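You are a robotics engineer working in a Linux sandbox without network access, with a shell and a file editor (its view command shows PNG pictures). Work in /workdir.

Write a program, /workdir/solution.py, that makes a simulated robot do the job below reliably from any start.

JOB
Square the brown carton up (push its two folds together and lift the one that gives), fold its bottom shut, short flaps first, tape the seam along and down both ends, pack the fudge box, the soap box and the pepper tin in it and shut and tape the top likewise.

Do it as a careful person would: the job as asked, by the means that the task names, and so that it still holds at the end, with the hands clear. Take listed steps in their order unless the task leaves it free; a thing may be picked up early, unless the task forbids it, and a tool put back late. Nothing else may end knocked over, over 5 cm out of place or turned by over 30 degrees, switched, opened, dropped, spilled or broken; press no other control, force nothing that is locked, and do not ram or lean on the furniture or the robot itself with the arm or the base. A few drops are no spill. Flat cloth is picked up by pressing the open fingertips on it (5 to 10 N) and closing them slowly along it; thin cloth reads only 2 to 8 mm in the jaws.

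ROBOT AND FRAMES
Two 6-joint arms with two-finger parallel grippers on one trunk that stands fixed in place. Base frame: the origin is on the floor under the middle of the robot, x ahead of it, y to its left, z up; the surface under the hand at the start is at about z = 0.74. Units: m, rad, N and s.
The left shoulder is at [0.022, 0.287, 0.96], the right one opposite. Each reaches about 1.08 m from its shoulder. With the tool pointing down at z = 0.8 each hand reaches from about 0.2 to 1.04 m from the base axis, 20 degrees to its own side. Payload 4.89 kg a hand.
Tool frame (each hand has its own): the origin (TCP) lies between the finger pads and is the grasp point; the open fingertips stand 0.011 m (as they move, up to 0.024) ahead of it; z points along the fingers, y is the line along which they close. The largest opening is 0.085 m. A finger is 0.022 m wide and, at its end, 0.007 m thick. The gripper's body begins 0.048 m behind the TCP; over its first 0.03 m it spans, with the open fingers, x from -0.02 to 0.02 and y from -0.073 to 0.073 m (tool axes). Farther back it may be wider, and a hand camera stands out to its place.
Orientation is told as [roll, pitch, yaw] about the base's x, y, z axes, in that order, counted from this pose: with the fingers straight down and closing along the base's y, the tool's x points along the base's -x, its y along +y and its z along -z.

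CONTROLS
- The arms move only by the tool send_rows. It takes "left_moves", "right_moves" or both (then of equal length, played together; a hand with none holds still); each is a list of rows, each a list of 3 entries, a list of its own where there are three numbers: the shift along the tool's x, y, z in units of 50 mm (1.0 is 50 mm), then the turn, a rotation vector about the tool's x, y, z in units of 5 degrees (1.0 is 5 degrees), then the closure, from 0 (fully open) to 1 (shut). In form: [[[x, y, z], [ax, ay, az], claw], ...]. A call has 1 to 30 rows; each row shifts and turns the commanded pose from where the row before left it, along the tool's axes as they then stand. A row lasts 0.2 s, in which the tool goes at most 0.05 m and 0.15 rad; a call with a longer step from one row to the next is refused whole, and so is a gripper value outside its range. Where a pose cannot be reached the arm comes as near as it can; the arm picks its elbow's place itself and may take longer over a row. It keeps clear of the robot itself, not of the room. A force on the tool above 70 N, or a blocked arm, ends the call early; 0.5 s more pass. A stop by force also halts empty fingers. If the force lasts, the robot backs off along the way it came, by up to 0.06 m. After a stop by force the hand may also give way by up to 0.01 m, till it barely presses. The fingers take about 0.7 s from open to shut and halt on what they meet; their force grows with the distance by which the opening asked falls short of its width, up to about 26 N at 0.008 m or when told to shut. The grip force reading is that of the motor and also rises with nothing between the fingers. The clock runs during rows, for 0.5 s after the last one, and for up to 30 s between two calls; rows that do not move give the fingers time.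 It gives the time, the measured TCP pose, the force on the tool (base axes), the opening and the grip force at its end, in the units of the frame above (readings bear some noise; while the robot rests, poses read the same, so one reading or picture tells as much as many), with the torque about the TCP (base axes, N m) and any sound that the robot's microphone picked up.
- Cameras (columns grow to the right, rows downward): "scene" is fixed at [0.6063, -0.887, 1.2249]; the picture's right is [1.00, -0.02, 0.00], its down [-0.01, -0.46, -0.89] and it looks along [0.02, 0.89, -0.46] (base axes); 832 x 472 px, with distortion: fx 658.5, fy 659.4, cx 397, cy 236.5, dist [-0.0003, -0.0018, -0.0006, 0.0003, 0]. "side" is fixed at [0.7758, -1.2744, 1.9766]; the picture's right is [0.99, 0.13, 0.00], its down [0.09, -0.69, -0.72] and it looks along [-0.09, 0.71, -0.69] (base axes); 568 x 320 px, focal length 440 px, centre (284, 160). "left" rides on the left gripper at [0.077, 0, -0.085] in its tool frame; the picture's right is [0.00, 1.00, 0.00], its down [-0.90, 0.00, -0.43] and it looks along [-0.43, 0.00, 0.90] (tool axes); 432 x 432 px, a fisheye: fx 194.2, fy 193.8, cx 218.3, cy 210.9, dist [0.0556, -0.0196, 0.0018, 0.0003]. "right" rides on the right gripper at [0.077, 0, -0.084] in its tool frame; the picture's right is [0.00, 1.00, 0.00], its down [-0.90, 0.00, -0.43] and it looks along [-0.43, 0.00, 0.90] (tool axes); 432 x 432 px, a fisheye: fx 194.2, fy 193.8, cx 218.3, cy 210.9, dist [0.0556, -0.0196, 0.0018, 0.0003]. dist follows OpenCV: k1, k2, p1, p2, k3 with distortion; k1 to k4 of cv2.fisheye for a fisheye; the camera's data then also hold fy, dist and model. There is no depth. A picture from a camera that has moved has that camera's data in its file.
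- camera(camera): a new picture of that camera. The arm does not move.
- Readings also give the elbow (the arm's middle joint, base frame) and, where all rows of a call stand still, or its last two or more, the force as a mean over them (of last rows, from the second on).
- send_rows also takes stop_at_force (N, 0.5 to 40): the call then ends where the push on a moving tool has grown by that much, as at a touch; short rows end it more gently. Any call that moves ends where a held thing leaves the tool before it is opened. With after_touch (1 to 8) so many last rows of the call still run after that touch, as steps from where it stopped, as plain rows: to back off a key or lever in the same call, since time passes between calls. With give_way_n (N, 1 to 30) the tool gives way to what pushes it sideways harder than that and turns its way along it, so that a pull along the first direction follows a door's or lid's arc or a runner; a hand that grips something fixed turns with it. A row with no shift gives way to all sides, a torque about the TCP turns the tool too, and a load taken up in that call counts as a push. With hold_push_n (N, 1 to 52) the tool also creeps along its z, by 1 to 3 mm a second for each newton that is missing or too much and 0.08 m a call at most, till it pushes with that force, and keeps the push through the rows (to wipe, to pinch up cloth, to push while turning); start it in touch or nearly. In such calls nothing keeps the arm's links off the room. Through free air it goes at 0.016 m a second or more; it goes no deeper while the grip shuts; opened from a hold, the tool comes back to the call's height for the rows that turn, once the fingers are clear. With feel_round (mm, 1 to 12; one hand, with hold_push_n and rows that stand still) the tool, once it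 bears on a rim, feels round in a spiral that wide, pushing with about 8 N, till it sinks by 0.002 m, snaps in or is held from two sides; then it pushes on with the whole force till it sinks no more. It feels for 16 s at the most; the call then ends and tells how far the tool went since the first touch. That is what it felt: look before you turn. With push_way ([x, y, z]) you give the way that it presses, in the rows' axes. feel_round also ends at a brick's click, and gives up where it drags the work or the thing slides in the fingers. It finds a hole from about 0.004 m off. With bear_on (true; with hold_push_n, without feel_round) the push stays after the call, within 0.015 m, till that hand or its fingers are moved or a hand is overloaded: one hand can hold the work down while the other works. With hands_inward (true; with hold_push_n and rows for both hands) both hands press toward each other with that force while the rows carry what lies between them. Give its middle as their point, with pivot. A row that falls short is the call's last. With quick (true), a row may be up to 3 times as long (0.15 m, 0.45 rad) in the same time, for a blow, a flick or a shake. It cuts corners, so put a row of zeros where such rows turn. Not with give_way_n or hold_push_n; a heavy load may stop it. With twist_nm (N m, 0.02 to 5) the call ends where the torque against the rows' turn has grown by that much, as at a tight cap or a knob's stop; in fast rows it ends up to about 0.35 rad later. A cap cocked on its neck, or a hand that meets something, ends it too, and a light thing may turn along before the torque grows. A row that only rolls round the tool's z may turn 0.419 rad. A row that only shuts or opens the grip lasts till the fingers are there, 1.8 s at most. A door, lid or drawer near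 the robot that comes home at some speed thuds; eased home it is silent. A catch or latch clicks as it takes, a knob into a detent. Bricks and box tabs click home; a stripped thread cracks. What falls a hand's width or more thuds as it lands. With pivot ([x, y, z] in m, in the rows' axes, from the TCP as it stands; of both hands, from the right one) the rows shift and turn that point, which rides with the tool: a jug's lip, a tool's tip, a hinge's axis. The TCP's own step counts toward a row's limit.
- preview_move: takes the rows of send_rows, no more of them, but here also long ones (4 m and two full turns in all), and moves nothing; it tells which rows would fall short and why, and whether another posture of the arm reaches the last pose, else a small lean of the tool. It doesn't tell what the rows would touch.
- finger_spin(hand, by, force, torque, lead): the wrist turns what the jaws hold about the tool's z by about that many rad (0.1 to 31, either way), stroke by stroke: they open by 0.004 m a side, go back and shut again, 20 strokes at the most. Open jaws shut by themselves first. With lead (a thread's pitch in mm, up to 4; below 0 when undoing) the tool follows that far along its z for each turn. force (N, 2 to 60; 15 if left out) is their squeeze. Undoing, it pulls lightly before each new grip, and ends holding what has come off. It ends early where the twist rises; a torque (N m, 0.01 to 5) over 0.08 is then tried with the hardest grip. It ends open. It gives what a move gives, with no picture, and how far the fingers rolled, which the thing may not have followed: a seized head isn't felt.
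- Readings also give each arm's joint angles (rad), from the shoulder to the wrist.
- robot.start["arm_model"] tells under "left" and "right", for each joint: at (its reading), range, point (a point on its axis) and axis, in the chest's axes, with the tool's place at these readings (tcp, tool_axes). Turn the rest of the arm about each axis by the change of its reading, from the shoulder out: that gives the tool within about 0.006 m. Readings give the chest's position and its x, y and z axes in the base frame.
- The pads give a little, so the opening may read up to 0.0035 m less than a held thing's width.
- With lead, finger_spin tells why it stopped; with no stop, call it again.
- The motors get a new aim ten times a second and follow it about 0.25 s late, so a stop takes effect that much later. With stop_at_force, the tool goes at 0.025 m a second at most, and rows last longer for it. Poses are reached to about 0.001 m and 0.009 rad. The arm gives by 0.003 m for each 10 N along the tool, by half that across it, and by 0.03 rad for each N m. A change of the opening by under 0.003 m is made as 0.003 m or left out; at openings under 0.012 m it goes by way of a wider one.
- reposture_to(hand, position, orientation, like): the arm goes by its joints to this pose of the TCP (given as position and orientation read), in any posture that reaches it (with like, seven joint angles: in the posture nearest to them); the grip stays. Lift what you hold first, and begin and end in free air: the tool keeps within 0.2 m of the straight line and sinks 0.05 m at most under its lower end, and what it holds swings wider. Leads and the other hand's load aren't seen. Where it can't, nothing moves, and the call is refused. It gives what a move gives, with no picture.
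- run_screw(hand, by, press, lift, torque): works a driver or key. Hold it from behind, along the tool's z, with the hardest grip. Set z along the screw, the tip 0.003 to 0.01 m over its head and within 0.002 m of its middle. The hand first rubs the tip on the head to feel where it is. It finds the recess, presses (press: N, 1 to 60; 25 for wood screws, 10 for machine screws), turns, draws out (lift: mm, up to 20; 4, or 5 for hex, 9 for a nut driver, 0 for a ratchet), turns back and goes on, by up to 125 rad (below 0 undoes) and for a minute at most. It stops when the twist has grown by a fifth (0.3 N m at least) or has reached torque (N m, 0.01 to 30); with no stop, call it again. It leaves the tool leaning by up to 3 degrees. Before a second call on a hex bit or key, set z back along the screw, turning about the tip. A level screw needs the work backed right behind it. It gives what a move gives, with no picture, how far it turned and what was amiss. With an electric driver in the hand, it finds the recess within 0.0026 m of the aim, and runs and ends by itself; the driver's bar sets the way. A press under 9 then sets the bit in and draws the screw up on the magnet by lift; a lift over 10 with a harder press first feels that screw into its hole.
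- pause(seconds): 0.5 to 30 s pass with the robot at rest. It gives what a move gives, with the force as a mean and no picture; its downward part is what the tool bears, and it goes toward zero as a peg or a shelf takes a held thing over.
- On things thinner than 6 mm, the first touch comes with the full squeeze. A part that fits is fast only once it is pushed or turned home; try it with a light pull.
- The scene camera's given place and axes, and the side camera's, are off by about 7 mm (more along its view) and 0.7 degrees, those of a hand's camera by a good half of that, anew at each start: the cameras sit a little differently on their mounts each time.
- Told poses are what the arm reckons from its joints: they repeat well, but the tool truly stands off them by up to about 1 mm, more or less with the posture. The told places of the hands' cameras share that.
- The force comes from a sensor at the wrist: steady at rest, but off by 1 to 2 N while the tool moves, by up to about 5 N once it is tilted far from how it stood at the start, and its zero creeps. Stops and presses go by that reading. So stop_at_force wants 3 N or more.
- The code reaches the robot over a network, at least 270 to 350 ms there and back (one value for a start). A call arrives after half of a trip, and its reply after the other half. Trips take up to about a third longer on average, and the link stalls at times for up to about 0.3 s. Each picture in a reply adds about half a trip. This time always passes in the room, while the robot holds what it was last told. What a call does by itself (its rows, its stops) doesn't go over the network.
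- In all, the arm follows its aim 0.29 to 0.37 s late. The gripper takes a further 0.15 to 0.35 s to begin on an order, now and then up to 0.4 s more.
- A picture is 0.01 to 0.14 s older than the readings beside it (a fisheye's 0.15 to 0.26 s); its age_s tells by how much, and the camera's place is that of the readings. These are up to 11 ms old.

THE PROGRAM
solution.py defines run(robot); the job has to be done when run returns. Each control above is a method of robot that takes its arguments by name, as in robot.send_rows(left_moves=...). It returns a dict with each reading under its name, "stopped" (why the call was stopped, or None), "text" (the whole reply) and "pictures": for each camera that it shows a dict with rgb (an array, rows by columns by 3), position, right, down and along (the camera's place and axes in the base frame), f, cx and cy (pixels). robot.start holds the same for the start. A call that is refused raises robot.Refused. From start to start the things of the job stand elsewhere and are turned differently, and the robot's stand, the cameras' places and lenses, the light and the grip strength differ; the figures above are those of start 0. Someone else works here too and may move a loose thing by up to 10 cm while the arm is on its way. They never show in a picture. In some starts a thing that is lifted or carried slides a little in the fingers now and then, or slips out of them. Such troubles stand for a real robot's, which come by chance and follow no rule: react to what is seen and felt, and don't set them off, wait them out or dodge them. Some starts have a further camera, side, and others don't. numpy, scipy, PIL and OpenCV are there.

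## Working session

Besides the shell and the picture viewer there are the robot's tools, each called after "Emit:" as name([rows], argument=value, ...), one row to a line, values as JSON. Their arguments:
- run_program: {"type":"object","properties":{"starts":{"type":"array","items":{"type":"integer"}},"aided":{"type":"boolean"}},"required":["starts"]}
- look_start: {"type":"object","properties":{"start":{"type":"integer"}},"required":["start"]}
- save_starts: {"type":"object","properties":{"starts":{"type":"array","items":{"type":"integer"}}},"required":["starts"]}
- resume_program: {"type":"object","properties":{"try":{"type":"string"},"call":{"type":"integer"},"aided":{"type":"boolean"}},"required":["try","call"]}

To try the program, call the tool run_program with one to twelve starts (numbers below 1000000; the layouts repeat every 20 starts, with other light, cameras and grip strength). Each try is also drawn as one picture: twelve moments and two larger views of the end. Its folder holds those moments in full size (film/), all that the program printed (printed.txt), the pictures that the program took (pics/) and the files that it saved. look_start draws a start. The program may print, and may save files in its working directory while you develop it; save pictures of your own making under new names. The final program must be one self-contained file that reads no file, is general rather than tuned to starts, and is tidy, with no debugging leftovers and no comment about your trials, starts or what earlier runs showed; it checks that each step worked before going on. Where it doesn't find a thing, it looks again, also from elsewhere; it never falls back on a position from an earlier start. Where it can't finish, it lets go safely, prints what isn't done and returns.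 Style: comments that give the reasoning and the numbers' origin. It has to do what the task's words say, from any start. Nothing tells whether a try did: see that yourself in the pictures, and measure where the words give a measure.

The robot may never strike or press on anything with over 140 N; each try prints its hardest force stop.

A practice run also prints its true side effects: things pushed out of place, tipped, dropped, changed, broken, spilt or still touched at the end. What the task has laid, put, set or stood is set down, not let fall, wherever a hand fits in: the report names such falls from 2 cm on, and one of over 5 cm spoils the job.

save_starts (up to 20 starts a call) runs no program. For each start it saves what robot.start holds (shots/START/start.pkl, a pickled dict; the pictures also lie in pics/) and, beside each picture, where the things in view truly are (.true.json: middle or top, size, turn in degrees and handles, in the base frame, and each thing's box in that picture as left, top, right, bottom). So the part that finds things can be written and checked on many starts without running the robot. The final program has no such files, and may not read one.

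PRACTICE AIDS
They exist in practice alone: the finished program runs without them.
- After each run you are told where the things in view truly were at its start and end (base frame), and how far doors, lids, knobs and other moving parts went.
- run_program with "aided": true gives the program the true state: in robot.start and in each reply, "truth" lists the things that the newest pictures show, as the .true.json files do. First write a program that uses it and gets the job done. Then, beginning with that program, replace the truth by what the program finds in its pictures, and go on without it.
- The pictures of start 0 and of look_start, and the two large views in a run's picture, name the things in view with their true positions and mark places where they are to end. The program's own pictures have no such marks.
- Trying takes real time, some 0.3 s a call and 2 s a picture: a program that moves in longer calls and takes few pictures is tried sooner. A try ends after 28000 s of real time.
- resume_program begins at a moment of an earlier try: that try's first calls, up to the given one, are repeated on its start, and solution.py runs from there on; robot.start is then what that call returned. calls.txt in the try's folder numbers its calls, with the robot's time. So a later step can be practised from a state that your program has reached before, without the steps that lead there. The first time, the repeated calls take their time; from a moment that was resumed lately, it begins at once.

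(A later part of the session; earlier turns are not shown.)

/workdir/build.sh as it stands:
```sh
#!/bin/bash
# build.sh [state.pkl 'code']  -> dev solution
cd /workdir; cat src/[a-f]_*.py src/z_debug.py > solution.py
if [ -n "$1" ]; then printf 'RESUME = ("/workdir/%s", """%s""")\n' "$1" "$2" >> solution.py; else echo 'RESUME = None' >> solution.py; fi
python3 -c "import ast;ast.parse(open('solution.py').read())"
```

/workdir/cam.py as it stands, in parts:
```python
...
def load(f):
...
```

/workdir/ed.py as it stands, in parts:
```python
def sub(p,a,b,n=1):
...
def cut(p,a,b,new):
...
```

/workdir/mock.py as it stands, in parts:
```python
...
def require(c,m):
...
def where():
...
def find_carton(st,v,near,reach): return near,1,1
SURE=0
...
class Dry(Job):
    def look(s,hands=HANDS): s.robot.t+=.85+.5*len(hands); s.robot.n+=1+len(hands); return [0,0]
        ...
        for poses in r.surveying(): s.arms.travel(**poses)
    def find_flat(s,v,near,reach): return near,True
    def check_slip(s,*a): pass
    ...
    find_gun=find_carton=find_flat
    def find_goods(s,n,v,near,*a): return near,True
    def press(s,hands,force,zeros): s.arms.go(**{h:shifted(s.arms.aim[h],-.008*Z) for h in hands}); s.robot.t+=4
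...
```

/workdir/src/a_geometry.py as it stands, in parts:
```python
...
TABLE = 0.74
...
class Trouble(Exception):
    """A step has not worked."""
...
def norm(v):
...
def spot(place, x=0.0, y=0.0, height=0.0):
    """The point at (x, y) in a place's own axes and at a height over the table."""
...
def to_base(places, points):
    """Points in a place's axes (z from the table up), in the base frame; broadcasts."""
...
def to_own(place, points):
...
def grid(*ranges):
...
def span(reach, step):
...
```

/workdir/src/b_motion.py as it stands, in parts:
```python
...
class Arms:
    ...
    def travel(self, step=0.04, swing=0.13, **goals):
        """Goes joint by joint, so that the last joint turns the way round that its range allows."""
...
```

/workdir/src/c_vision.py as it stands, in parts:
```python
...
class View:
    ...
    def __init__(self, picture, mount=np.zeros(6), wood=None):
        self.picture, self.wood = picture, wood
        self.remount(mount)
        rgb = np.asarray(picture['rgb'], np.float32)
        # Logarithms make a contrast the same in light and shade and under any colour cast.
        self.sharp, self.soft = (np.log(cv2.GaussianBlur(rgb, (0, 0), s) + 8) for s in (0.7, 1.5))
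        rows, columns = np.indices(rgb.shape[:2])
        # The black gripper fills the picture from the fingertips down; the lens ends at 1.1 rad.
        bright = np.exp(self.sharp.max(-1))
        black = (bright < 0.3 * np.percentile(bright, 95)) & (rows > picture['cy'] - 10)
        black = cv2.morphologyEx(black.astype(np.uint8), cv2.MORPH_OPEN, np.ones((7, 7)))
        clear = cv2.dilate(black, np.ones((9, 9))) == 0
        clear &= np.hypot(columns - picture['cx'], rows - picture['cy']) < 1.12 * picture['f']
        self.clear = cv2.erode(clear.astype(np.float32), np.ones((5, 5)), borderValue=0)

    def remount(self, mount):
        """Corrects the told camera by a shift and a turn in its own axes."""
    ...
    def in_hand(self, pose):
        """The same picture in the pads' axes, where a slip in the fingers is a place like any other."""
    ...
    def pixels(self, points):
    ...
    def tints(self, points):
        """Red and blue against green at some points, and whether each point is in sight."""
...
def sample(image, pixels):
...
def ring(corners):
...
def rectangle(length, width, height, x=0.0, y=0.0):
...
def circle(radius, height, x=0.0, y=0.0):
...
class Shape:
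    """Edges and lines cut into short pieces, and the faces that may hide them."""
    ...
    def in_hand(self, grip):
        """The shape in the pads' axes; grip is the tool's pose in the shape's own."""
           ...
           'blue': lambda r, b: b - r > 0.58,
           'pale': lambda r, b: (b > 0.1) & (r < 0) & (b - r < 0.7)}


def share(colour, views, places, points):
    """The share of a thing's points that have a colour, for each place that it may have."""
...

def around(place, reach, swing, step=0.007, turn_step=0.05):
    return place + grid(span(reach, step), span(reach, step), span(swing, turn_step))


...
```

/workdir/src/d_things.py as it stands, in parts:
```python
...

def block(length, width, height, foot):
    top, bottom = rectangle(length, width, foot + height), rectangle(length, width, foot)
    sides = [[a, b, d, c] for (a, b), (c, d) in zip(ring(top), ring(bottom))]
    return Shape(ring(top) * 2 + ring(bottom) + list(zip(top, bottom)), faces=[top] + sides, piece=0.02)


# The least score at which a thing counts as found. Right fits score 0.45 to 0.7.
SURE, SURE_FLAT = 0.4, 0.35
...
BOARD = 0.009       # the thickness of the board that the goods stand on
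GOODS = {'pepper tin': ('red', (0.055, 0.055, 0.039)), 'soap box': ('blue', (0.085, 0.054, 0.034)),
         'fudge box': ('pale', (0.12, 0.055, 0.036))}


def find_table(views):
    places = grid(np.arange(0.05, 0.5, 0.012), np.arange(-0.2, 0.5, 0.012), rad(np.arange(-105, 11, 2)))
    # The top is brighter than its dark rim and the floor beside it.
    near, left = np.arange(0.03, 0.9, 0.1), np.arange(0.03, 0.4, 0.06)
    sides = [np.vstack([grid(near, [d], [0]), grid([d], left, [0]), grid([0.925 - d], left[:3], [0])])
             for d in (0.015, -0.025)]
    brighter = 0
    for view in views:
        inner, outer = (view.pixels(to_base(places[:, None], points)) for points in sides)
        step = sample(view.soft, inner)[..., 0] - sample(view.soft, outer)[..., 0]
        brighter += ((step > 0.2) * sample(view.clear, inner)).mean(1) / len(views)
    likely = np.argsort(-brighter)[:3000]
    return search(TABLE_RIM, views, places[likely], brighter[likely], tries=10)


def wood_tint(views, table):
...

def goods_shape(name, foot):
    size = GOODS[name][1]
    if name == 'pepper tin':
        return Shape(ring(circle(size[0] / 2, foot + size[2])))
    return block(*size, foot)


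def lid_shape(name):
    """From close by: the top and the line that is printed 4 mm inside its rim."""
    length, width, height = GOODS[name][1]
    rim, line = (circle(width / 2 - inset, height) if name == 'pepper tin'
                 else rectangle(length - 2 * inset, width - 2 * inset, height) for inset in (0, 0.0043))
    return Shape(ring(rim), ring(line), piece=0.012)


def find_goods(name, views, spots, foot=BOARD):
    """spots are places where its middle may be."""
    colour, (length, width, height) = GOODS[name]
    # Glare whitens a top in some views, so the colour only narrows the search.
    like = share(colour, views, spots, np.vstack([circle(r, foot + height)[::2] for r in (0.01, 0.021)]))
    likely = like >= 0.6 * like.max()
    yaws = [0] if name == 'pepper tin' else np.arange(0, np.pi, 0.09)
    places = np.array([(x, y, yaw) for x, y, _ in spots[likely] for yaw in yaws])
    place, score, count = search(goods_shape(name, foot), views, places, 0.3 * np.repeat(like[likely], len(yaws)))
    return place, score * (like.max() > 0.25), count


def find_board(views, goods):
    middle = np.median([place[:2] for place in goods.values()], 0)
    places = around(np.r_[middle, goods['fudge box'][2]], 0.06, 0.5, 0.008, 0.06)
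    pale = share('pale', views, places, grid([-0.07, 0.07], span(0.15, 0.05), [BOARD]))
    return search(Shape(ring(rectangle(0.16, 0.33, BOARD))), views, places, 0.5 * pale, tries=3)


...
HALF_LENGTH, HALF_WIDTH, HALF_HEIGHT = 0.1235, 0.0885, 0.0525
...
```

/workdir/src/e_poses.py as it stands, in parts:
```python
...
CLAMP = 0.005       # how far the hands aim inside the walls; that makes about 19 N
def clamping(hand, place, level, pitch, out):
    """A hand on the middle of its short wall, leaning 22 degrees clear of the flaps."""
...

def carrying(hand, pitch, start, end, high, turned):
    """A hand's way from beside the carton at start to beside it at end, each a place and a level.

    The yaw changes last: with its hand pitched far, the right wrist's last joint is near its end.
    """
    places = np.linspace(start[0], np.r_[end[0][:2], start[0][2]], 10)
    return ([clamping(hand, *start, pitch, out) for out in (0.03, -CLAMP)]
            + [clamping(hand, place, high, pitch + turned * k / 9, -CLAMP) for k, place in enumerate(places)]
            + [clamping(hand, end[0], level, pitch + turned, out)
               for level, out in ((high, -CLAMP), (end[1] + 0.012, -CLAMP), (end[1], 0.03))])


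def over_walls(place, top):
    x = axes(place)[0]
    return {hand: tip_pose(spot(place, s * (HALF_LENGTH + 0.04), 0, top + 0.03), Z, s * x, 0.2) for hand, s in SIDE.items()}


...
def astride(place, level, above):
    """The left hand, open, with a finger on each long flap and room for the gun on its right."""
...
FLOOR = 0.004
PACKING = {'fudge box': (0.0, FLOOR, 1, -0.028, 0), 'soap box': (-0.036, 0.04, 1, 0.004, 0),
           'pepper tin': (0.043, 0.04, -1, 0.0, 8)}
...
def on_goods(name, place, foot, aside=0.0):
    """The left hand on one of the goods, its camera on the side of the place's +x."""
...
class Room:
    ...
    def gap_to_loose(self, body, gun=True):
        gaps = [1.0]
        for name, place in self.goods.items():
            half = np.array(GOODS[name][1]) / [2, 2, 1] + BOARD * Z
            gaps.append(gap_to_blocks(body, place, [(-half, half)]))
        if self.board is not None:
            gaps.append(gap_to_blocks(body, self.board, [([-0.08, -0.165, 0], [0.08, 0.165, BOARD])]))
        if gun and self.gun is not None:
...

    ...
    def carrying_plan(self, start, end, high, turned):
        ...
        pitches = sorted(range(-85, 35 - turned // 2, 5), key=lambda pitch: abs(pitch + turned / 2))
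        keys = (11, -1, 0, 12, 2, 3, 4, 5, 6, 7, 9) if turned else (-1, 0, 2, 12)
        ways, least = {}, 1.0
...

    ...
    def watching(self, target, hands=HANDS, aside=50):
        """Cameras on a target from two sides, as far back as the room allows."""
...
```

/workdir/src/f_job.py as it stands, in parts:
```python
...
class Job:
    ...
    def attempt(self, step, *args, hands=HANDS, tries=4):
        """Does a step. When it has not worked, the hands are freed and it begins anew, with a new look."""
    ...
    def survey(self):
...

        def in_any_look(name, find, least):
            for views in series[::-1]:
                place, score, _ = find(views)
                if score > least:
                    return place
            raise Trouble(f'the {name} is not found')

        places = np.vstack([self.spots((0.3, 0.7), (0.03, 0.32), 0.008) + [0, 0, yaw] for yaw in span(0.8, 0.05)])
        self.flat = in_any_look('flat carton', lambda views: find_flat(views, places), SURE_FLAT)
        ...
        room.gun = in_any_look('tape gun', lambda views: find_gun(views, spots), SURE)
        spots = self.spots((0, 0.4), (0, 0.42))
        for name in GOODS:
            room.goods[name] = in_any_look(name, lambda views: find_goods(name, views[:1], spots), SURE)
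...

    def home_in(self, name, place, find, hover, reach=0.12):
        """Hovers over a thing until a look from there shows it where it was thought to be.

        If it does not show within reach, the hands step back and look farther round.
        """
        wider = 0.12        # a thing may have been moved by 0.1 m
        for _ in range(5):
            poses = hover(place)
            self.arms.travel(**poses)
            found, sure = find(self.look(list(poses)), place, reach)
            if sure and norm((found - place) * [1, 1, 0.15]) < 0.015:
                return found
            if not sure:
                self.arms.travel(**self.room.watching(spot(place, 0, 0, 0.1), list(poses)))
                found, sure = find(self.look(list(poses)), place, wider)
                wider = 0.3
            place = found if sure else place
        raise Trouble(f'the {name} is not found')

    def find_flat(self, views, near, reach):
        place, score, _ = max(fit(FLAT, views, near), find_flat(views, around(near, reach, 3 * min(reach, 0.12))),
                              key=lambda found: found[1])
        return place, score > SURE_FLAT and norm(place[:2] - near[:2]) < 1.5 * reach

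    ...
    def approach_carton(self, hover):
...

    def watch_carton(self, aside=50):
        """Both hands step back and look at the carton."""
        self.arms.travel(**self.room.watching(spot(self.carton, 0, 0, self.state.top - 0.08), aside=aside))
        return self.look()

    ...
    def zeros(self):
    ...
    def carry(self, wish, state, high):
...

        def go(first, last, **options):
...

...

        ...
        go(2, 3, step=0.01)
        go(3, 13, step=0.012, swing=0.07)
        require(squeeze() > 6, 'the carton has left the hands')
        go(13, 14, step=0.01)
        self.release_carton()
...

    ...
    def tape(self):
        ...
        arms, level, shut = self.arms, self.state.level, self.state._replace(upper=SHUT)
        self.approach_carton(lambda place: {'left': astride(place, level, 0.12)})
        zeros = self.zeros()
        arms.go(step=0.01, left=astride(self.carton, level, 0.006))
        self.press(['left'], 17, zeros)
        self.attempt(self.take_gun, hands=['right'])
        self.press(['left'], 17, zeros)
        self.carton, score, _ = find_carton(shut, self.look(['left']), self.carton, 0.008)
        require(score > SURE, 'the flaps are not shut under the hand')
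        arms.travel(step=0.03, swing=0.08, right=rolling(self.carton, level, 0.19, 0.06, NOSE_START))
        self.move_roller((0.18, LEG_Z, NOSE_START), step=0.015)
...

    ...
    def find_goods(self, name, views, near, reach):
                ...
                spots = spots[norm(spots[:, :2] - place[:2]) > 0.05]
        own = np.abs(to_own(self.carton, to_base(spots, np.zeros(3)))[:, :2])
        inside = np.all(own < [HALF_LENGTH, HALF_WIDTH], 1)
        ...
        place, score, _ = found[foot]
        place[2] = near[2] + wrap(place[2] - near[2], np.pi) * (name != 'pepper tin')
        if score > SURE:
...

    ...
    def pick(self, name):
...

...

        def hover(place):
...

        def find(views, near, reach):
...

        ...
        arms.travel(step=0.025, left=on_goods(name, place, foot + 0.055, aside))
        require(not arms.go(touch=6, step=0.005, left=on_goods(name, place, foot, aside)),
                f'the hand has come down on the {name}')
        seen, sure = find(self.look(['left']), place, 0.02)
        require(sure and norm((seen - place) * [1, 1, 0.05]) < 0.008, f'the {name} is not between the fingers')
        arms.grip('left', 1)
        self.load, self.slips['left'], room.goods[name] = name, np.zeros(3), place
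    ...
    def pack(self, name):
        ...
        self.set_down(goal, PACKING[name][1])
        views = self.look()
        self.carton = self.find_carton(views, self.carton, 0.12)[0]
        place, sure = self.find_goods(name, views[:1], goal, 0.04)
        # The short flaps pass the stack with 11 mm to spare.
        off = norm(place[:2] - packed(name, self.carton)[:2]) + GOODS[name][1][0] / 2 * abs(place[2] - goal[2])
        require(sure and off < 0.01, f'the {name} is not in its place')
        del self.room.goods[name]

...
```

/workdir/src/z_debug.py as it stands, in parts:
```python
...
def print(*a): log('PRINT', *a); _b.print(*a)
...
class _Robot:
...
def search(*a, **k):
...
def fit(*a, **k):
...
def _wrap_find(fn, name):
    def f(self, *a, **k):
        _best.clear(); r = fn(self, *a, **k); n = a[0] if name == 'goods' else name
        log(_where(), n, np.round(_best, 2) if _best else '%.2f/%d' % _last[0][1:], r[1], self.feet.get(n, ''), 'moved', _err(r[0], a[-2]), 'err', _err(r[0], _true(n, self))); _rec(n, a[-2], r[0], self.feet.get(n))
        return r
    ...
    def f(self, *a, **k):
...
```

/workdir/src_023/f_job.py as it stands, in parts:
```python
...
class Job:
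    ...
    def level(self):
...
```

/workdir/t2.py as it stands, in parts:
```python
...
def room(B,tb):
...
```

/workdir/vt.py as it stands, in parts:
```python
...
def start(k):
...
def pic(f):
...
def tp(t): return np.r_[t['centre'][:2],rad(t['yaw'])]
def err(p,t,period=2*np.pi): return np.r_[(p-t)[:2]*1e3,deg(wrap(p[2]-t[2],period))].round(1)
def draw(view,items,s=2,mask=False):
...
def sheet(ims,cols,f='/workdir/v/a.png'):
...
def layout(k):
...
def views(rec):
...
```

```bash
cd /workdir && cat ed.py && cat > e1.py <<'E'
from ed import *
sub(C,"""        rows, columns = np.indices(rgb.shape[:2])
""","""        grey = self.sharp.mean(-1)
        self.detail = cv2.GaussianBlur(np.abs(grey - cv2.GaussianBlur(grey, (0, 0), 2)), (0, 0), 2)
        rows, columns = np.indices(rgb.shape[:2])
""")
sub(C,"""           'pale': lambda r, b: (b > 0.1) & (r < 0) & (b - r < 0.7)}
""","""           'cream': lambda r, b: (r < 0.02) & (np.abs(b - r - 0.38) < 0.3),
           'pale': lambda r, b: (b > 0.1) & (r < 0) & (b - r < 0.7)}
""")
sub(C,"""def around(place""","""def printed(views, places, points):
    \"\"\"From 0 to 1: whether there is print all over some points. A blank board has a detail of 0.01.\"\"\"
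    points = to_base(np.asarray(places)[..., None, :], points)
    detail = np.mean([sample(view.detail, view.pixels(points)) for view in views], 0)
    return np.clip(np.percentile(detail, 30, axis=-1) / 0.025, 0, 1)


def around(place""")
sub(D,"'fudge box': ('pale',","'fudge box': ('cream',")
sub(D,"""    place, score, count = search(goods_shape(name, foot), views, places, 0.3 * np.repeat(like[likely], len(yaws)))
""","""    # In shade the fudge has the board's colour, and only its print tells it from the gap beside it.
    text = printed(views, places, grid(span(length / 4, length / 12), span(0.008, 0.008), [foot + height]))
    bonus = 0.3 * np.repeat(like[likely], len(yaws)) + 0.5 * text
    likely = np.argsort(-bonus)[:6000]
    place, score, count = search(goods_shape(name, foot), views, places[likely], bonus[likely])
""")
sub(D,"""def find_board(""","""BOARD_HALF = np.array([0.08, 0.165])


def find_board(""")
sub(D,"Shape(ring(rectangle(0.16, 0.33, BOARD)))","Shape(ring(rectangle(*2 * BOARD_HALF, BOARD)))")
sub(E,"[([-0.08, -0.165, 0], [0.08, 0.165, BOARD])]","[([*-BOARD_HALF, 0], [*BOARD_HALF, BOARD])]")
cut(E,"def carrying(hand","def over_walls",'''def carrying(hand, pitch, start, end, high, turned):
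    """A hand's way from beside the carton at start to beside it at end, each a place and a level.

    The yaw changes last: with its hand pitched far, the right wrist's last joint is near its end.
    It changes in small steps, since on a chord the hands would crush the carton.
    """
    places = np.linspace(start[0], np.r_[end[0][:2], start[0][2]], 10)
    return ([clamping(hand, *start, pitch, out) for out in (0.03, -CLAMP)]
            + [clamping(hand, place, high, pitch + turned * k / 9, -CLAMP) for k, place in enumerate(places)]
            + [clamping(hand, place, high, pitch + turned, -CLAMP) for place in np.linspace(places[-1], end[0], 7)[1:]]
            + [clamping(hand, end[0], end[1] + above, pitch + turned, out) for above, out in ((0.012, -CLAMP), (0, 0.03))])


''')
sub(E,"(11, -1, 0, 12, 2, 3, 4, 5, 6, 7, 9) if turned else (-1, 0, 2, 12)","(11, -1, 0, 17, 2, 3, 4, 5, 6, 7, 9, 14) if turned else (-1, 0, 2, 17)")
sub(F,"go(3, 13, step=0.012, swing=0.07)","go(3, -2, step=0.012, swing=0.07)")
sub(F,"go(13, 14, step=0.01)","go(-2, -1, step=0.01)")
cut(F,"    def home_in(","    def find_flat(",'''    def home_in(self, name, place, find, hover, reach=0.12):
        """Hovers over a thing until a look from there shows it where it was thought to be.

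        Where that look is unsure, the hands step back and look farther round.
        """
        def stays(found):
            return norm((found - place) * [1, 1, 0.15]) < 0.015

        wider, at_rest = 0.12, False        # a thing may have been moved by 0.1 m
        for _ in range(5):
            poses = hover(place)
            self.arms.travel(**poses)
            found, sure = find(self.look(list(poses)), place, reach)
            if stays(found) and (sure or at_rest):
                return found if sure else place
            if not sure:
                self.arms.travel(**self.room.watching(spot(place, 0, 0, 0.1), list(poses)))
                found, sure = find(self.look(list(poses)), place, wider)
                wider, at_rest = 0.3, sure and stays(found)
            place = found if sure else place
        raise Trouble(f'the {name} is not found')

''')
sub(F,"""    def watch_carton(self, aside=50):
        \"\"\"Both hands step back and look at the carton.\"\"\"
        self.arms.travel(**self.room.watching(spot(self.carton, 0, 0, self.state.top - 0.08), aside=aside))
""","""    def watching(self, place, aside=50):
        return self.room.watching(spot(place, 0, 0, self.state.top - 0.08), aside=aside)

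    def watch_carton(self, aside=50):
        \"\"\"Both hands step back and look at the carton.\"\"\"
        self.arms.travel(**self.watching(self.carton, aside))
""")
sub(F,"""        self.approach_carton(lambda place: {'left': astride(place, level, 0.12)})
""","""        self.approach_carton(lambda place: {**self.watching(place), 'left': astride(place, level, 0.12)})
""")
sub(F,"""        self.attempt(self.take_gun, hands=['right'])
        self.press(['left'], 17, zeros)
        self.carton, score, _ = find_carton(shut, self.look(['left']), self.carton, 0.008)
        require(score > SURE, 'the flaps are not shut under the hand')
""","""        views = self.look()
        (place, score, _), before = (find_carton(state, views, self.carton, 0.008) for state in (shut, self.state))
        require(score >= before[1], 'the flaps are not shut under the hand')
        self.carton = place
        self.attempt(self.take_gun, hands=['right'])
        self.press(['left'], 17, zeros)
""")
cut(F,"        own = np.abs(to_own(self.carton, to_base(spots","        place[2] = near[2] + wrap",'''        inside, on_board = (np.all(np.abs(to_own(place, to_base(spots, np.zeros(3)))[:, :2]) < half, 1) for place, half
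                            in ((self.carton, [HALF_LENGTH, HALF_WIDTH]), (self.room.board, BOARD_HALF)))
        options = [(BOARD, on_board), (0, ~on_board & ~inside), (FLOOR, inside), (PACKING[name][1], inside)]
        spots = np.vstack([np.c_[spots[where, :2], np.full(where.sum(), foot)] for foot, where in options])
        place, score, foot = find_goods(name, views, spots)
''')
cut(D,"def find_goods(","BOARD_HALF = ",'''def find_goods(name, views, spots):
    """spots are (x, y, height of its foot) where its middle may be. Gives its place, score and foot."""
    colour, (length, width, height) = GOODS[name]
    top = np.vstack([circle(radius, height)[::2] for radius in (0.01, 0.021)])
    strip = grid(span(length / 4, length / 12), span(0.008, 0.008), [height])
    yaws = [0] if name == 'pepper tin' else np.arange(0, np.pi, 0.09)
    found = []
    for foot in np.unique(spots[:, 2]):
        here = spots[spots[:, 2] == foot] * [1, 1, 0]
        # Glare whitens a top in some views, so the colour only narrows the search.
        like = share(colour, views, here, top + foot * Z)
        if like.max() > 0.25:
            likely = like >= 0.6 * like.max()
            places = (here[likely, None] + np.outer(yaws, Z)).reshape(-1, 3)
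            # In shade the fudge has the board's colour, and only its print tells it from the gap beside it.
            bonus = 0.3 * np.repeat(like[likely], len(yaws)) + 0.5 * printed(views, places, strip + foot * Z)
            likely = np.argsort(-bonus)[:6000]
            place, score, _ = search(goods_shape(name, foot), views, places[likely], bonus[likely])
            bonus = 0.3 * share(colour, views, place, top + foot * Z) + 0.5 * printed(views, place, strip + foot * Z)
            found.append((score + bonus, place, score, foot))
    return max(found, key=lambda f: f[0])[1:] if found else (spots[0] * [1, 1, 0], 0, 0)


''')
sub(F,"""        spots = self.spots((0, 0.4), (0, 0.42))
""","""        spots = self.spots((0, 0.4), (0, 0.42)) * [1, 1, 0] + BOARD * Z
""")
sub(F,"""        require(not arms.go(touch=6, step=0.005, left=on_goods(name, place, foot, aside)),
                f'the hand has come down on the {name}')
        seen, sure = find(self.look(['left']), place, 0.02)
        require(sure and norm((seen - place) * [1, 1, 0.05]) < 0.008, f'the {name} is not between the fingers')
""","""        require(not arms.go(touch=6, step=0.005, left=on_goods(name, place, foot, aside)),
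                f'the hand has come down on the {name}')
""")
E
python3 e1.py && grep -n "find_goods" -A12 src/f_job.py | sed -n '/def find_goods/,/return place/p'; cat mock.py | head -70
```

```text
def sub(p,a,b,n=1):
    s=open(p).read(); assert s.count(a)>=1,(p,a); assert n==0 or s.count(a)==n,(p,a,s.count(a)); open(p,'w').write(s.replace(a,b))
def cut(p,a,b,new):
    "replace from the start of a up to the start of b (None: the end)"
    s=open(p).read(); i=s.index(a); j=s.index(b,i+1) if b else len(s); open(p,'w').write(s[:i]+new+s[j:])
A,B,C,D,E,F,ZD=['/workdir/src/'+f for f in('a_geometry.py','b_motion.py','c_vision.py','d_things.py','e_poses.py','f_job.py','z_debug.py')]
523:    def find_goods(self, name, views, near, reach):
524-        """Looks on the board, on the table and in the carton, and notes what the thing stands on."""
525-        spots = around(near, reach, 0, 0.005)
526-        for other, place in self.room.goods.items():
527-            if other != name:
528-                spots = spots[norm(spots[:, :2] - place[:2]) > 0.05]
529-        inside, on_board = (np.all(np.abs(to_own(place, to_base(spots, np.zeros(3)))[:, :2]) < half, 1) for place, half
530-                            in ((self.carton, [HALF_LENGTH, HALF_WIDTH]), (self.room.board, BOARD_HALF)))
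531-        options = [(BOARD, on_board), (0, ~on_board & ~inside), (FLOOR, inside), (PACKING[name][1], inside)]
532-        spots = np.vstack([np.c_[spots[where, :2], np.full(where.sum(), foot)] for foot, where in options])
533:        place, score, foot = find_goods(name, views, spots)
534-        place[2] = near[2] + wrap(place[2] - near[2], np.pi) * (name != 'pepper tin')
535-        if score > SURE:
536-            self.room.goods[name], self.feet[name] = place, foot
537-        return place, score > SURE
# dry run of the job's moves over the layouts: reach and clearances only
import sys,glob,pickle,time,inspect,numpy as np
for f in sorted(glob.glob('/workdir/src/[a-f]_*.py')): exec(compile(open(f).read(),f,'exec'),globals())
np.set_printoptions(precision=3,suppress=True,linewidth=200)
def require(c,m):
    if not c and ('room' in m or 'reach' in m): print('   REQUIRE',m,where())
    if not c and 'meet' in m: print('   MEET',where())
    if not c and 'reach' in m: raise Trouble(m)
def where():
    st=[(f.function,f.lineno) for f in inspect.stack(0) if f.filename.endswith('f_job.py') and f.function not in('<lambda>','<genexpr>','work','shut_and_tape','attempt','move_roller','roll','go','sweep','sweep_flaps')]
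    return '<'.join('%s:%d'%s for s in st[:3])
def fingers2(p,R,c):
    o=.0425*(1-c)+.004
    return np.array([np.r_[p+R@[0,s*(o+e),z],r] for s in(-1,1) for z,e,r in((.008,0,.009),(-.012,.003,.011),(-.032,.008,.013))])
class Robot:
    class Refused(Exception): pass
    def __init__(s,k):
        s.start=pickle.load(open(f'/workdir/shots/{k}/start.pkl','rb')); s.r=dict(s.start); s.t=0; s.rep={}; s.n=0
        a=Arms(s); s.P={h:a.pose(h) for h in HANDS}; s.c={h:0 for h in HANDS}; s.q={h:joints(h,s.P[h]) for h in HANDS}
    def note(s,kind,v,lim):
        if v<lim:
            key=(s.w,kind,s.job.state.lower if s.job.carton is not None else None)
            if key not in s.rep or v<s.rep[key]: s.rep[key]=v
    def pause(s,seconds): s.t+=seconds+.35; s.n+=1; return s.r
    def send_rows(s,stop_at_force=None,**k):
        s.w=where(); j=s.job; s.n+=1; s.t+=.85
        for i in range(len(list(k.values())[0])):
            dt=.2
            for h in HANDS:
                if h+'_moves' not in k: continue
                d,w,c=k[h+'_moves'][i]; d=np.array(d)*.05; w=rad(np.array(w)*5)
                assert norm(d)<=.05 and norm(w)<=.15,(s.w,d,w)
                if stop_at_force: dt=max(dt,norm(d)/.025)
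                p,R=s.P[h]; s.P[h]=(p+R@d,R@turn(w)); s.c[h]=c; q=joints(h,s.P[h])
                if q is None: s.note(h+' unreachable',-1,0)
                else:
                    s.note(h+' jump',.35-abs(q-s.q[h]).max(),0); s.q[h]=q
                    s.note(h+' joint',.1*min(q[2]-.2,(q-JOINT_MIN).min(),(JOINT_MAX-q).min()),.003)
            s.t+=dt
            B={h:balls(h,s.q[h]) for h in HANDS}; F={h:fingers2(*s.P[h],s.c[h]) for h in HANDS}
            if 'right' in j.slips: F['right']=np.vstack([F['right'],gun_balls(s.P['right'])])
            s.note('arms',gap(B['left'],B['right']),.03); s.note('fingers-arm',min(gap(F['left'],B['right']),gap(B['left'],F['right']),gap(F['left'],F['right'])),.012)
            room=s.room
            for h in HANDS:
                if h+'_moves' not in k: continue
                g=room.gap_to_fixed(B[h])
                if g<.008: i=int(np.argmin([room.gap_to_fixed(b[None]) for b in B[h]])); s.note(h+' fixed ball %d'%i,g,.008); s.last=to_own(room.table,B[h][i,:3]).round(2)
                s.note(h+' loose',room.gap_to_loose(B[h],'right' not in j.slips and 'gun' not in s.w),.0)
                if 'gun' not in s.w and not any(t in s.w for t in ('pack','pick')): s.note(h+' fing loose',room.gap_to_loose(F[h],'right' not in j.slips),.004)
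                if j.carton is not None and any(t in s.w.split('<')[0] for t in('home_in','put_gun','spy_gun','pack','pick','set_down','take_gun')):
                    hw=.136 if j.state.lying else HALF_WIDTH
                    body=np.vstack([B[h],F[h]])
                    if any(t in s.w for t in('pack','pick')):
                        T=j.state.top; bl=[([a*HALF_LENGTH-.002,-hw,0],[a*HALF_LENGTH+.002,hw,T]) for a in(-1,1)]+[([-HALF_LENGTH,a*(hw-.002)-.002,0],[HALF_LENGTH,a*(hw-.002)+.002,T]) for a in(-1,1)]
                        s.note(h+' walls',gap_to_blocks(body,j.carton,bl),.006)
                    else: s.note(h+' carton',gap_to_blocks(body,j.carton,[([-HALF_LENGTH,-hw,0],[HALF_LENGTH,hw,j.state.top])]),.015)
        for h in HANDS:
            s.r[h+'_position']=s.P[h][0]; s.r[h+'_orientation']=Rotation.from_matrix(s.P[h][1]@np.diag([-1.,1,-1])).as_euler('xyz')
        s.r['right_opening']=.022; s.r['left_opening']=.055
        return s.r
def fit(shape,views,place): return place,1,1
def find_carton(st,v,near,reach): return near,1,1
SURE=0
def taped_shares(*a): return [1]
class Dry(Job):
    def look(s,hands=HANDS): s.robot.t+=.85+.5*len(hands); s.robot.n+=1+len(hands); return [0,0]
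    def survey(s):
        l=s.l; s.robot.room=s.room=r=Room(l['table'],l['free']); r.gun=l['gun']; r.goods={n:l[n] for n in GOODS}; r.board=np.r_[l['soap box'][:2],l['fudge box'][2]]; s.flat=l['flat']
        for poses in r.surveying(): s.arms.travel(**poses)
    def find_flat(s,v,near,reach): return near,True
```

```bash
cd /workdir && cat > t12.py <<'E'
from vt import *
for run in ('025_start13','025_start8'):
    st=pickle.load(open(sorted(glob.glob(f'runs/{run}/state_*.pkl'),key=lambda f:int(f.split('_')[-1][:-4]))[1],'rb')); board=st['room']['board']
    out=[]
    for r in seen(run):
        if r['name'] in GOODS and r['where'].startswith('pick'):
            v=views(r)[:1]
            if v[0].eye[2]-TABLE<.2: continue
            spots=around(r['near'],.12,0,.005); on=np.all(np.abs(to_own(board,to_base(spots,np.zeros(3)))[:,:2])<BOARD_HALF,1); spots[:,2]=BOARD*on
            t=time.time(); p,s,f=find_goods(r['name'],v,spots); out.append('%s %.2f %s'%(r['name'][0],s,err(p,r['true'],np.pi).round(0)))
    print(run,'%.1fs'%(time.time()-t),'; '.join(out[:14]))
for k in range(20):
    S,T,V=start(k); room,l=layout(k); v=V[0]; v.wood=wood_tint(V,room.table)
    spots=np.c_[to_base(room.table,grid(np.arange(0,.4,.006),np.arange(0,.42,.006),[0]))[:,:2]]; spots=np.c_[spots,np.full(len(spots),BOARD)]; out=[]
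    for n in GOODS:
        p,s,f=find_goods(n,[v],spots); spots=spots[norm(spots[:,:2]-p[:2])>.055]
        out.append('%.2f %s'%(s,err(p,l[n],np.pi)[:3 if n!='pepper tin' else 2].round(0)))
    print(k,*out)
E
python3 t12.py
```

```text
025_start13 0.4s f 0.67 [-1.  0. -0.]; f 0.64 [-0. -0. -0.]; f 0.66 [-0. -1. -0.]; f 0.62 [ 1. -2. -0.]; f 0.60 [-2.  1. -0.]; f 0.60 [ 0. -1. -0.]; f 0.64 [-0. -0. -0.]; f 0.59 [ 0. -1. -0.]; f 0.64 [ 0. -1. -0.]; f 0.57 [ 1. -1.  0.]; f 0.66 [ 0. -1. -0.]; f 0.36 [-4. 38. 74.]; f 0.64 [ 0. -1. -0.]; f 0.33 [-3. 35. 81.]
025_start8 0.2s f 0.80 [ 1.  0. -0.]; s 0.74 [ 1. -1. -0.]; s 0.73 [ 1. -1. -0.]; s 0.73 [ 1. -1.  0.]; s 0.73 [ 1. -1. -0.]; s 0.71 [ 1. -1. -0.]; s 0.74 [ 1. -1. -0.]; s 0.76 [ 1. -1. -0.]
0 0.58 [ 0. -1.] 0.59 [-2.  1. -2.] 0.60 [-2.  1. -0.]
1 0.50 [0. 0.] 0.32 [-19.  26.   0.] 0.30 [  7.  10. -14.]
2 0.58 [0. 0.] 0.56 [ 1. -2. -1.] 0.66 [0. 0. 0.]
3 0.62 [7. 2.] 0.58 [ 4.  4. -1.] 0.65 [ 8. -2. -7.]
4 0.70 [-0. -0.] 0.29 [-38.   6. -52.] 0.77 [ 0.  0. -0.]
5 0.54 [-2.  9.] 0.63 [-9.  9.  2.] 0.42 [12. 12. -2.]
6 0.57 [-0. -0.] 0.35 [18.  8.  1.] 0.47 [ 0. -0.  0.]
7 0.32 [-65. 109.] 0.61 [-0.  1. -0.] 0.77 [-0.  1.  0.]
8 0.60 [26. 33.] 0.61 [-0.  0.  1.] 0.70 [-0.  0.  0.]
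9 0.44 [-243.  -32.] 0.51 [-1.  8.  1.] 0.78 [ 0. -0.  0.]
10 0.59 [-0. -0.] 0.40 [13. 12. -1.] 0.45 [ 66.  43. -88.]
11 0.61 [0. 0.] 0.57 [ 0.  0. -0.] 0.41 [-162.   47.  -73.]
12 0.00 [-322.  -99.] 0.61 [-0. -0. -1.] 0.33 [122. 122. -83.]
13 0.67 [0. 0.] 0.65 [ 0.  0. -0.] 0.71 [ 0. -0.  0.]
14 0.61 [0. 0.] 0.56 [-0. -0. -0.] 0.73 [ 0.  0. -0.]
15 0.62 [ 0. -0.] 0.23 [-18.  20.  58.] 0.68 [-0. -1. -1.]
16 0.65 [1. 0.] 0.61 [-1.  0. -1.] 0.67 [-4.  4.  1.]
17 0.37 [-243.  -28.] 0.41 [ 2.  5. 11.] 0.30 [ 9. 23. 35.]
18 0.00 [-307. -120.] 0.69 [ 4. -5.  0.] 0.73 [ 5. -5.  0.]
19 0.63 [ 1. -0.] 0.36 [-18.  33.   4.] 0.67 [-0.  0. -0.]
```

```bash
cd /workdir && cat > t13.py <<'E'
from vt import *
R=[r for r in seen('025_start13') if r['name'] in GOODS and r['where'].startswith('pick')]
ims=[]
for i in (1,11,13):
    r=R[i]; v=views(r)[0]; t=r['true']; h=.045
    top=np.vstack([circle(x,h)[::2] for x in (.01,.021)]); tint,c=v.tints(to_base(t,top)); d=tint-v.wood
    print(i,np.median(d,0),np.ptp(d,axis=0),'like',share('cream',[v],t,top),'print',printed([v],t,grid(span(.03,.01),span(.008,.008),[h])),fit(goods_shape('fudge box',BOARD),[v],t)[1:],c.mean())
    ims.append(draw(v,[],1,True))
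sheet(ims,3)
E
python3 t13.py
```

```text
1 [-0.101  0.102] [0.099 0.092] like 1.0 print 1.0 (np.float64(0.6406522922623125), 36) 1.0
11 [-0.101  0.102] [0.056 0.07 ] like 1.0 print 1.0 (np.float64(0.5308736126206437), 36) 1.0
13 [-0.101  0.1  ] [0.073 0.047] like 1.0 print 1.0 (np.float64(0.5398148842257601), 36) 1.0
```

View /workdir/v/a.png

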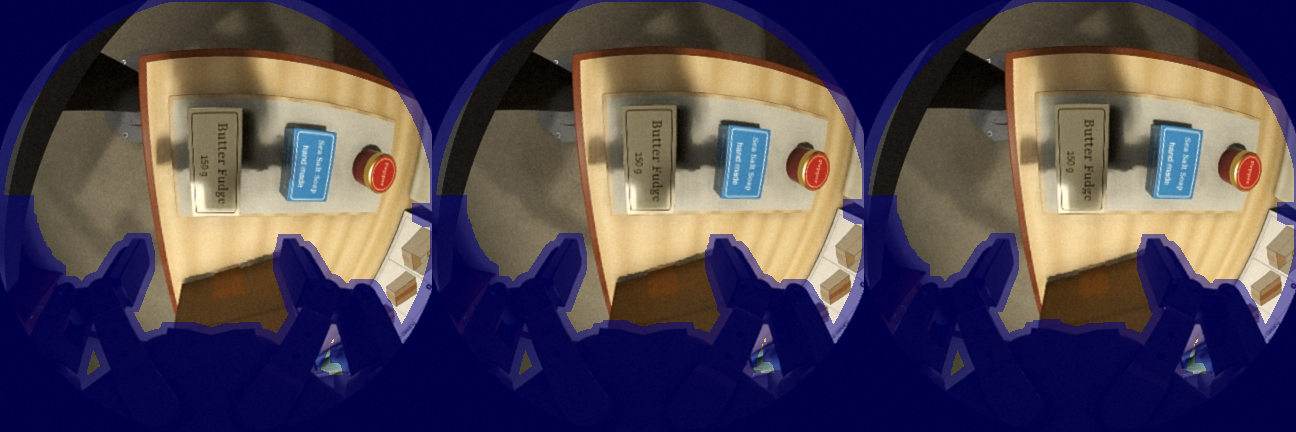

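```bash
cd /workdir && cat > e1.py <<'E'
from ed import *
sub(D,"            likely = np.argsort(-bonus)[:6000]\n","            likely = bonus > bonus.max() - 0.2\n")
E
python3 e1.py; cat > t12.py <<'E'
from vt import *
import vt
def withline(name,foot):
    l,w,h=GOODS[name][1]
    if name=='pepper tin': return Shape(ring(circle(w/2,foot+h)),ring(circle(.0225,foot+h)))
    top,bottom=rectangle(l,w,foot+h),rectangle(l,w,foot); sides=[[a,b,d,c] for (a,b),(c,d) in zip(ring(top),ring(bottom))]
    return Shape(ring(top)*2+ring(bottom)+list(zip(top,bottom)),ring(rectangle(l-.011,w-.0095,foot+h))*2,faces=[top]+sides,piece=.02)
old=goods_shape
def survey_views(run):
    st=pickle.load(open(f'runs/{run}/state_15.pkl','rb')); fs=[f for f in sorted(glob.glob(f'runs/{run}/pics/*left.png')) if '/000_' not in f][:4]; V=[]
    for f in fs: v=pic(f); v.remount(st['mounts']['left']); v.wood=st['wood']; V.append(v)
    return st,V
for shape in (old,withline):
  vt.goods_shape=shape
  for run in ('025_start13','025_start8','025_start0','025_start6'):
    st,SV=survey_views(run); board=st['room']['board']; out=[]
    for r in seen(run):
        if r['name'] in GOODS and r['where'].startswith('pick'):
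            v=views(r)[:1]
            if v[0].eye[2]-TABLE<.2: continue
            spots=around(r['near'],.12,0,.005); on=np.all(np.abs(to_own(board,to_base(spots,np.zeros(3)))[:,:2])<BOARD_HALF,1); spots[:,2]=BOARD*on
            t=time.time(); p,s,f=find_goods(r['name'],v,spots); out.append('%.2f/%.0f'%(s,norm(p[:2]-r['true'][:2])*1e3))
    if out: print(run,'%.1fs'%(time.time()-t),*out[:18])
    room,l=layout(int(run.split('start')[1])); out=[]
    for v in SV[1:]:
        spots=np.c_[to_base(room.table,grid(np.arange(0,.4,.006),np.arange(0,.42,.006),[0]))[:,:2]]; spots=np.c_[spots,np.full(len(spots),BOARD)]
        for n in GOODS:
            p,s,f=find_goods(n,[v],spots); spots=spots[norm(spots[:,:2]-p[:2])>.055]; out.append('%.2f/%.0f'%(s,norm(p[:2]-l[n][:2])*1e3))
        out.append('|')
    print('  survey',run,*out)
E
python3 t12.py
```

```text
025_start13 0.4s 0.67/1 0.64/1 0.66/1 0.62/2 0.60/2 0.60/1 0.64/1 0.59/1 0.64/1 0.57/2 0.66/1 0.49/4 0.64/1 0.50/51 0.65/1 0.59/1 0.65/1 0.61/1
  survey 025_start13 0.58/5 0.58/6 0.42/143 | 0.68/4 0.65/6 0.45/48 | 0.74/5 0.68/6 0.43/7 |
025_start8 0.2s 0.80/1 0.74/1 0.73/1 0.73/2 0.73/1 0.71/1 0.74/1 0.76/1
  survey 025_start8 0.70/10 0.74/6 0.39/385 | 0.65/11 0.73/5 0.75/8 | 0.62/10 0.61/6 0.72/8 |
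  survey 025_start0 0.63/9 0.60/12 0.68/10 | 0.67/8 0.57/9 0.52/30 | 0.73/9 0.76/9 0.67/11 |
  survey 025_start6 0.65/5 0.55/7 0.47/36 | 0.58/5 0.61/7 0.42/7 | 0.62/5 0.61/7 0.65/7 |
025_start13 0.6s 0.70/1 0.74/1 0.73/1 0.72/1 0.64/2 0.70/1 0.72/1 0.69/1 0.73/1 0.69/1 0.70/2 0.62/1 0.59/7 0.64/2 0.68/1 0.68/1 0.70/1 0.73/1
  survey 025_start13 0.64/5 0.57/6 0.31/141 | 0.56/3 0.60/6 0.43/48 | 0.69/5 0.74/6 0.35/9 |
025_start8 0.2s 0.86/1 0.74/1 0.60/1 0.73/2 0.71/1 0.70/1 0.62/1 0.60/1
  survey 025_start8 0.71/10 0.76/6 0.32/392 | 0.73/11 0.63/5 0.56/8 | 0.58/14 0.66/6 0.67/7 |
  survey 025_start0 0.60/10 0.56/9 0.47/11 | 0.55/8 0.62/9 0.47/30 | 0.70/9 0.65/14 0.60/11 |
  survey 025_start6 0.45/9 0.56/9 0.40/36 | 0.52/5 0.55/7 0.39/7 | 0.51/5 0.59/7 0.54/7 |
```

```bash
cd /workdir && cat > t13.py <<'E'
from vt import *
import vt
exec(open('t12.py').read().split('for shape in')[0])
for run in ('023_start0','023_start13','024_start0','024_start13','024_start6','024_start8','025_start13','025_start8','025_start0','025_start6'):
    try: st,SV=survey_views(run)
    except Exception as e: continue
    S,T,_=start(int(run.split('start')[1])); table=st['room']['table']; out=[]
    for V in (SV[3:],SV[1:]):
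        spots=np.c_[to_base(table,grid(np.arange(0,.4,.006),np.arange(0,.42,.006),[0]))[:,:2]]; spots=np.c_[spots,np.full(len(spots),BOARD)]; t=time.time()
        for n in GOODS:
            p,s,f=find_goods(n,V,spots); spots=spots[norm(spots[:,:2]-p[:2])>.055]; out.append('%.2f/%.0f'%(s,norm(p[:2]-tp(T[n])[:2])*1e3))
        out.append('|')
    print(run,*out,'%.1fs'%(time.time()-t))
E
python3 t13.py
```

```text
024_start0 0.73/1 0.43/8 0.68/1 | 0.76/0 0.71/1 0.76/2 | 1.2s
024_start13 0.73/2 0.71/1 0.67/1 | 0.75/2 0.69/0 0.36/126 | 1.4s
024_start6 0.61/1 0.59/2 0.68/2 | 0.58/1 0.61/2 0.61/1 | 1.3s
024_start8 0.55/3 0.71/2 0.72/2 | 0.70/1 0.69/2 0.73/2 | 1.9s
025_start13 0.73/2 0.69/1 0.67/1 | 0.77/2 0.66/1 0.32/117 | 1.4s
025_start8 0.62/2 0.70/1 0.72/1 | 0.73/1 0.73/0 0.74/0 | 2.0s
025_start0 0.71/1 0.55/5 0.67/2 | 0.68/1 0.68/2 0.75/2 | 1.3s
025_start6 0.61/0 0.60/3 0.67/2 | 0.59/1 0.61/2 0.61/1 | 1.3s
```

```bash
cd /workdir && cat > e1.py <<'E'
from ed import *
cut(D,"def block(","# The least score","")
cut(D,"GOODS = {","def find_table",'''# For each of the goods: its colour, its size, and the size of the frame that is printed on its lid.
GOODS = {'pepper tin': ('red', (0.055, 0.055, 0.039), (0.045, 0.045)),
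         'soap box': ('blue', (0.085, 0.054, 0.034), (0.077, 0.044)),
         'fudge box': ('cream', (0.12, 0.055, 0.036), (0.108, 0.0457))}


''')
cut(D,"def goods_shape(","def find_goods(",'''def goods_shape(name, foot, close):
    """The printed frame is only told from the lid's rim at under 0.28 m."""
    _, (length, width, height), frame = GOODS[name]
    if name == 'pepper tin':
        rim, line = (ring(circle(size / 2, foot + height)) for size in (width, frame[0]))
        return Shape(rim, line * close)
    top, bottom = rectangle(length, width, foot + height), rectangle(length, width, foot)
    sides = [[a, b, d, c] for (a, b), (c, d) in zip(ring(top), ring(bottom))]
    return Shape(ring(top) * 2 + ring(bottom) + list(zip(top, bottom)), ring(rectangle(*frame, foot + height)) * 2 * close,
                 [top] + sides, piece=0.02)


''')
sub(D,"colour, (length, width, height) = GOODS[name]","colour, (length, _, height), _ = GOODS[name]")
sub(D,"""            place, score, _ = search(goods_shape(name, foot), views, places[likely], bonus[likely])
""","""            shape = goods_shape(name, foot, bool(views[0].eye[2] - TABLE - foot < 0.28))
            place, score, _ = search(shape, views, places[likely], bonus[likely])
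""")
sub(F,"lid_shape(name)","goods_shape(name, 0, True)")
cut(F,"        def in_any_look","        places = np.vstack",'''        def in_any_look(name, find, least):
            place, score, _ = max(map(find, series), key=lambda found: found[1])
            require(score > least, f'the {name} is not found')
            return place

''')
E
python3 e1.py; cat > t13.py <<'E'
from vt import *
for run in ('023_start13','025_start8'):
  for r in seen(run):
    if r['name'].startswith('slip') and 'gun' not in r['name']:
        name=r['name'][5:]; v=views(r)[0].in_hand(r['extra']); 
        places=around(np.zeros(3),.018,.27,.002,.03); far=norm(places*[1,1,.07])
        print(search(goods_shape(name,0,True).in_hand(on_goods(name,np.zeros(3),-TABLE)),[v],places,-4*far,tries=4), r['found'])
E
python3 t13.py; sed -i 's/^def find_carton(st,v,near,reach): return near,1,1/&/' mock.py; sed -n 70,100p mock.py
```

```text
(array([ 0.001,  0.003, -0.017]), np.float64(0.6003985082184975), 40) [ 0.002  0.002 -0.015]
    def find_flat(s,v,near,reach): return near,True
    def check_slip(s,*a): pass
    def true_up(s): s.watch_carton()
    def release_carton(s):
        if s.clamped: s.clamped=False; x=unit((s.arms.aim['right'][0]-s.arms.aim['left'][0])*[1,1,0]); s.arms.go(**{h:shifted(s.arms.aim[h],-.012*Z+.03*SIDE[h]*x) for h in HANDS})
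    find_gun=find_carton=find_flat
    def find_goods(s,n,v,near,*a): return near,True
    def press(s,hands,force,zeros): s.arms.go(**{h:shifted(s.arms.aim[h],-.008*Z) for h in hands}); s.robot.t+=4
    def land(s,point,normal,force):
        def roll(*pts):
            for p in pts: s.move_roller(p)
            if pts[0][2]<45 and normal[0]<0: s.arms.heard='snap'
        roll(point); return roll
    def check_grip(s): pass
    def check_skew(s): return 0
if __name__=='__main__':
    L=pickle.load(open('/workdir/v/layouts.pkl','rb'))
    for k in map(int,sys.argv[1:] or range(20)):
        t0=time.time(); R=Robot(k); j=R.job=Dry(R); j.l=L[k]; n=[0]
        c0=j.carry
        def carry(*a): n[0]+=1; c0(*a)
        j.carry=carry
        try: [st() for _,st in j.stages()]
        except Trouble as e: print('   TROUBLE',e)
        print('^' if 0 else '',k,'%.0fs carries %d cpu %.0f'%(R.t,n[0],time.time()-t0))
        seen={}
        for (w,kind,lo),v in R.rep.items():
            key=(w.split(':')[0],kind,lo)
            if key not in seen or v<seen[key][1]: seen[key]=(w,v)
        for (_,kind,lo),(w,v) in seen.items(): print('    %s %s %s %.0f'%(w,{OPEN:'B',SHUT:'T',None:''}[lo],kind,v*1e3))
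```

```bash
cd /workdir && timeout 500 python3 mock.py 2>&1 | tail -30; sed -i "s/^        log(_where(), n, np.round(_best, 2) if _best/        log(_where(), n, np.round(_best, 2) if _best/" src/z_debug.py; ./build.sh
```

```text
 0 779s carries 3 cpu 8
 1 784s carries 4 cpu 9
 2 789s carries 4 cpu 7
 3 798s carries 4 cpu 8
 4 806s carries 4 cpu 9
 5 801s carries 4 cpu 10
 6 862s carries 6 cpu 13
 7 786s carries 4 cpu 8
      left fixed ball 24 -22
 8 801s carries 4 cpu 7
    pick:556<pack:588 T left fixed ball 32 -2
 9 800s carries 4 cpu 8
 10 790s carries 4 cpu 7
 11 781s carries 3 cpu 5
    square_up:234  right fing loose 1
 12 789s carries 4 cpu 7
 13 788s carries 4 cpu 7
 14 802s carries 4 cpu 8
 15 813s carries 4 cpu 10
 16 757s carries 3 cpu 12
 17 802s carries 4 cpu 9
      left fixed ball 24 -12
 18 785s carries 4 cpu 7
      left fixed ball 24 -0
 19 795s carries 4 cpu 9
      left fixed ball 17 -2
```

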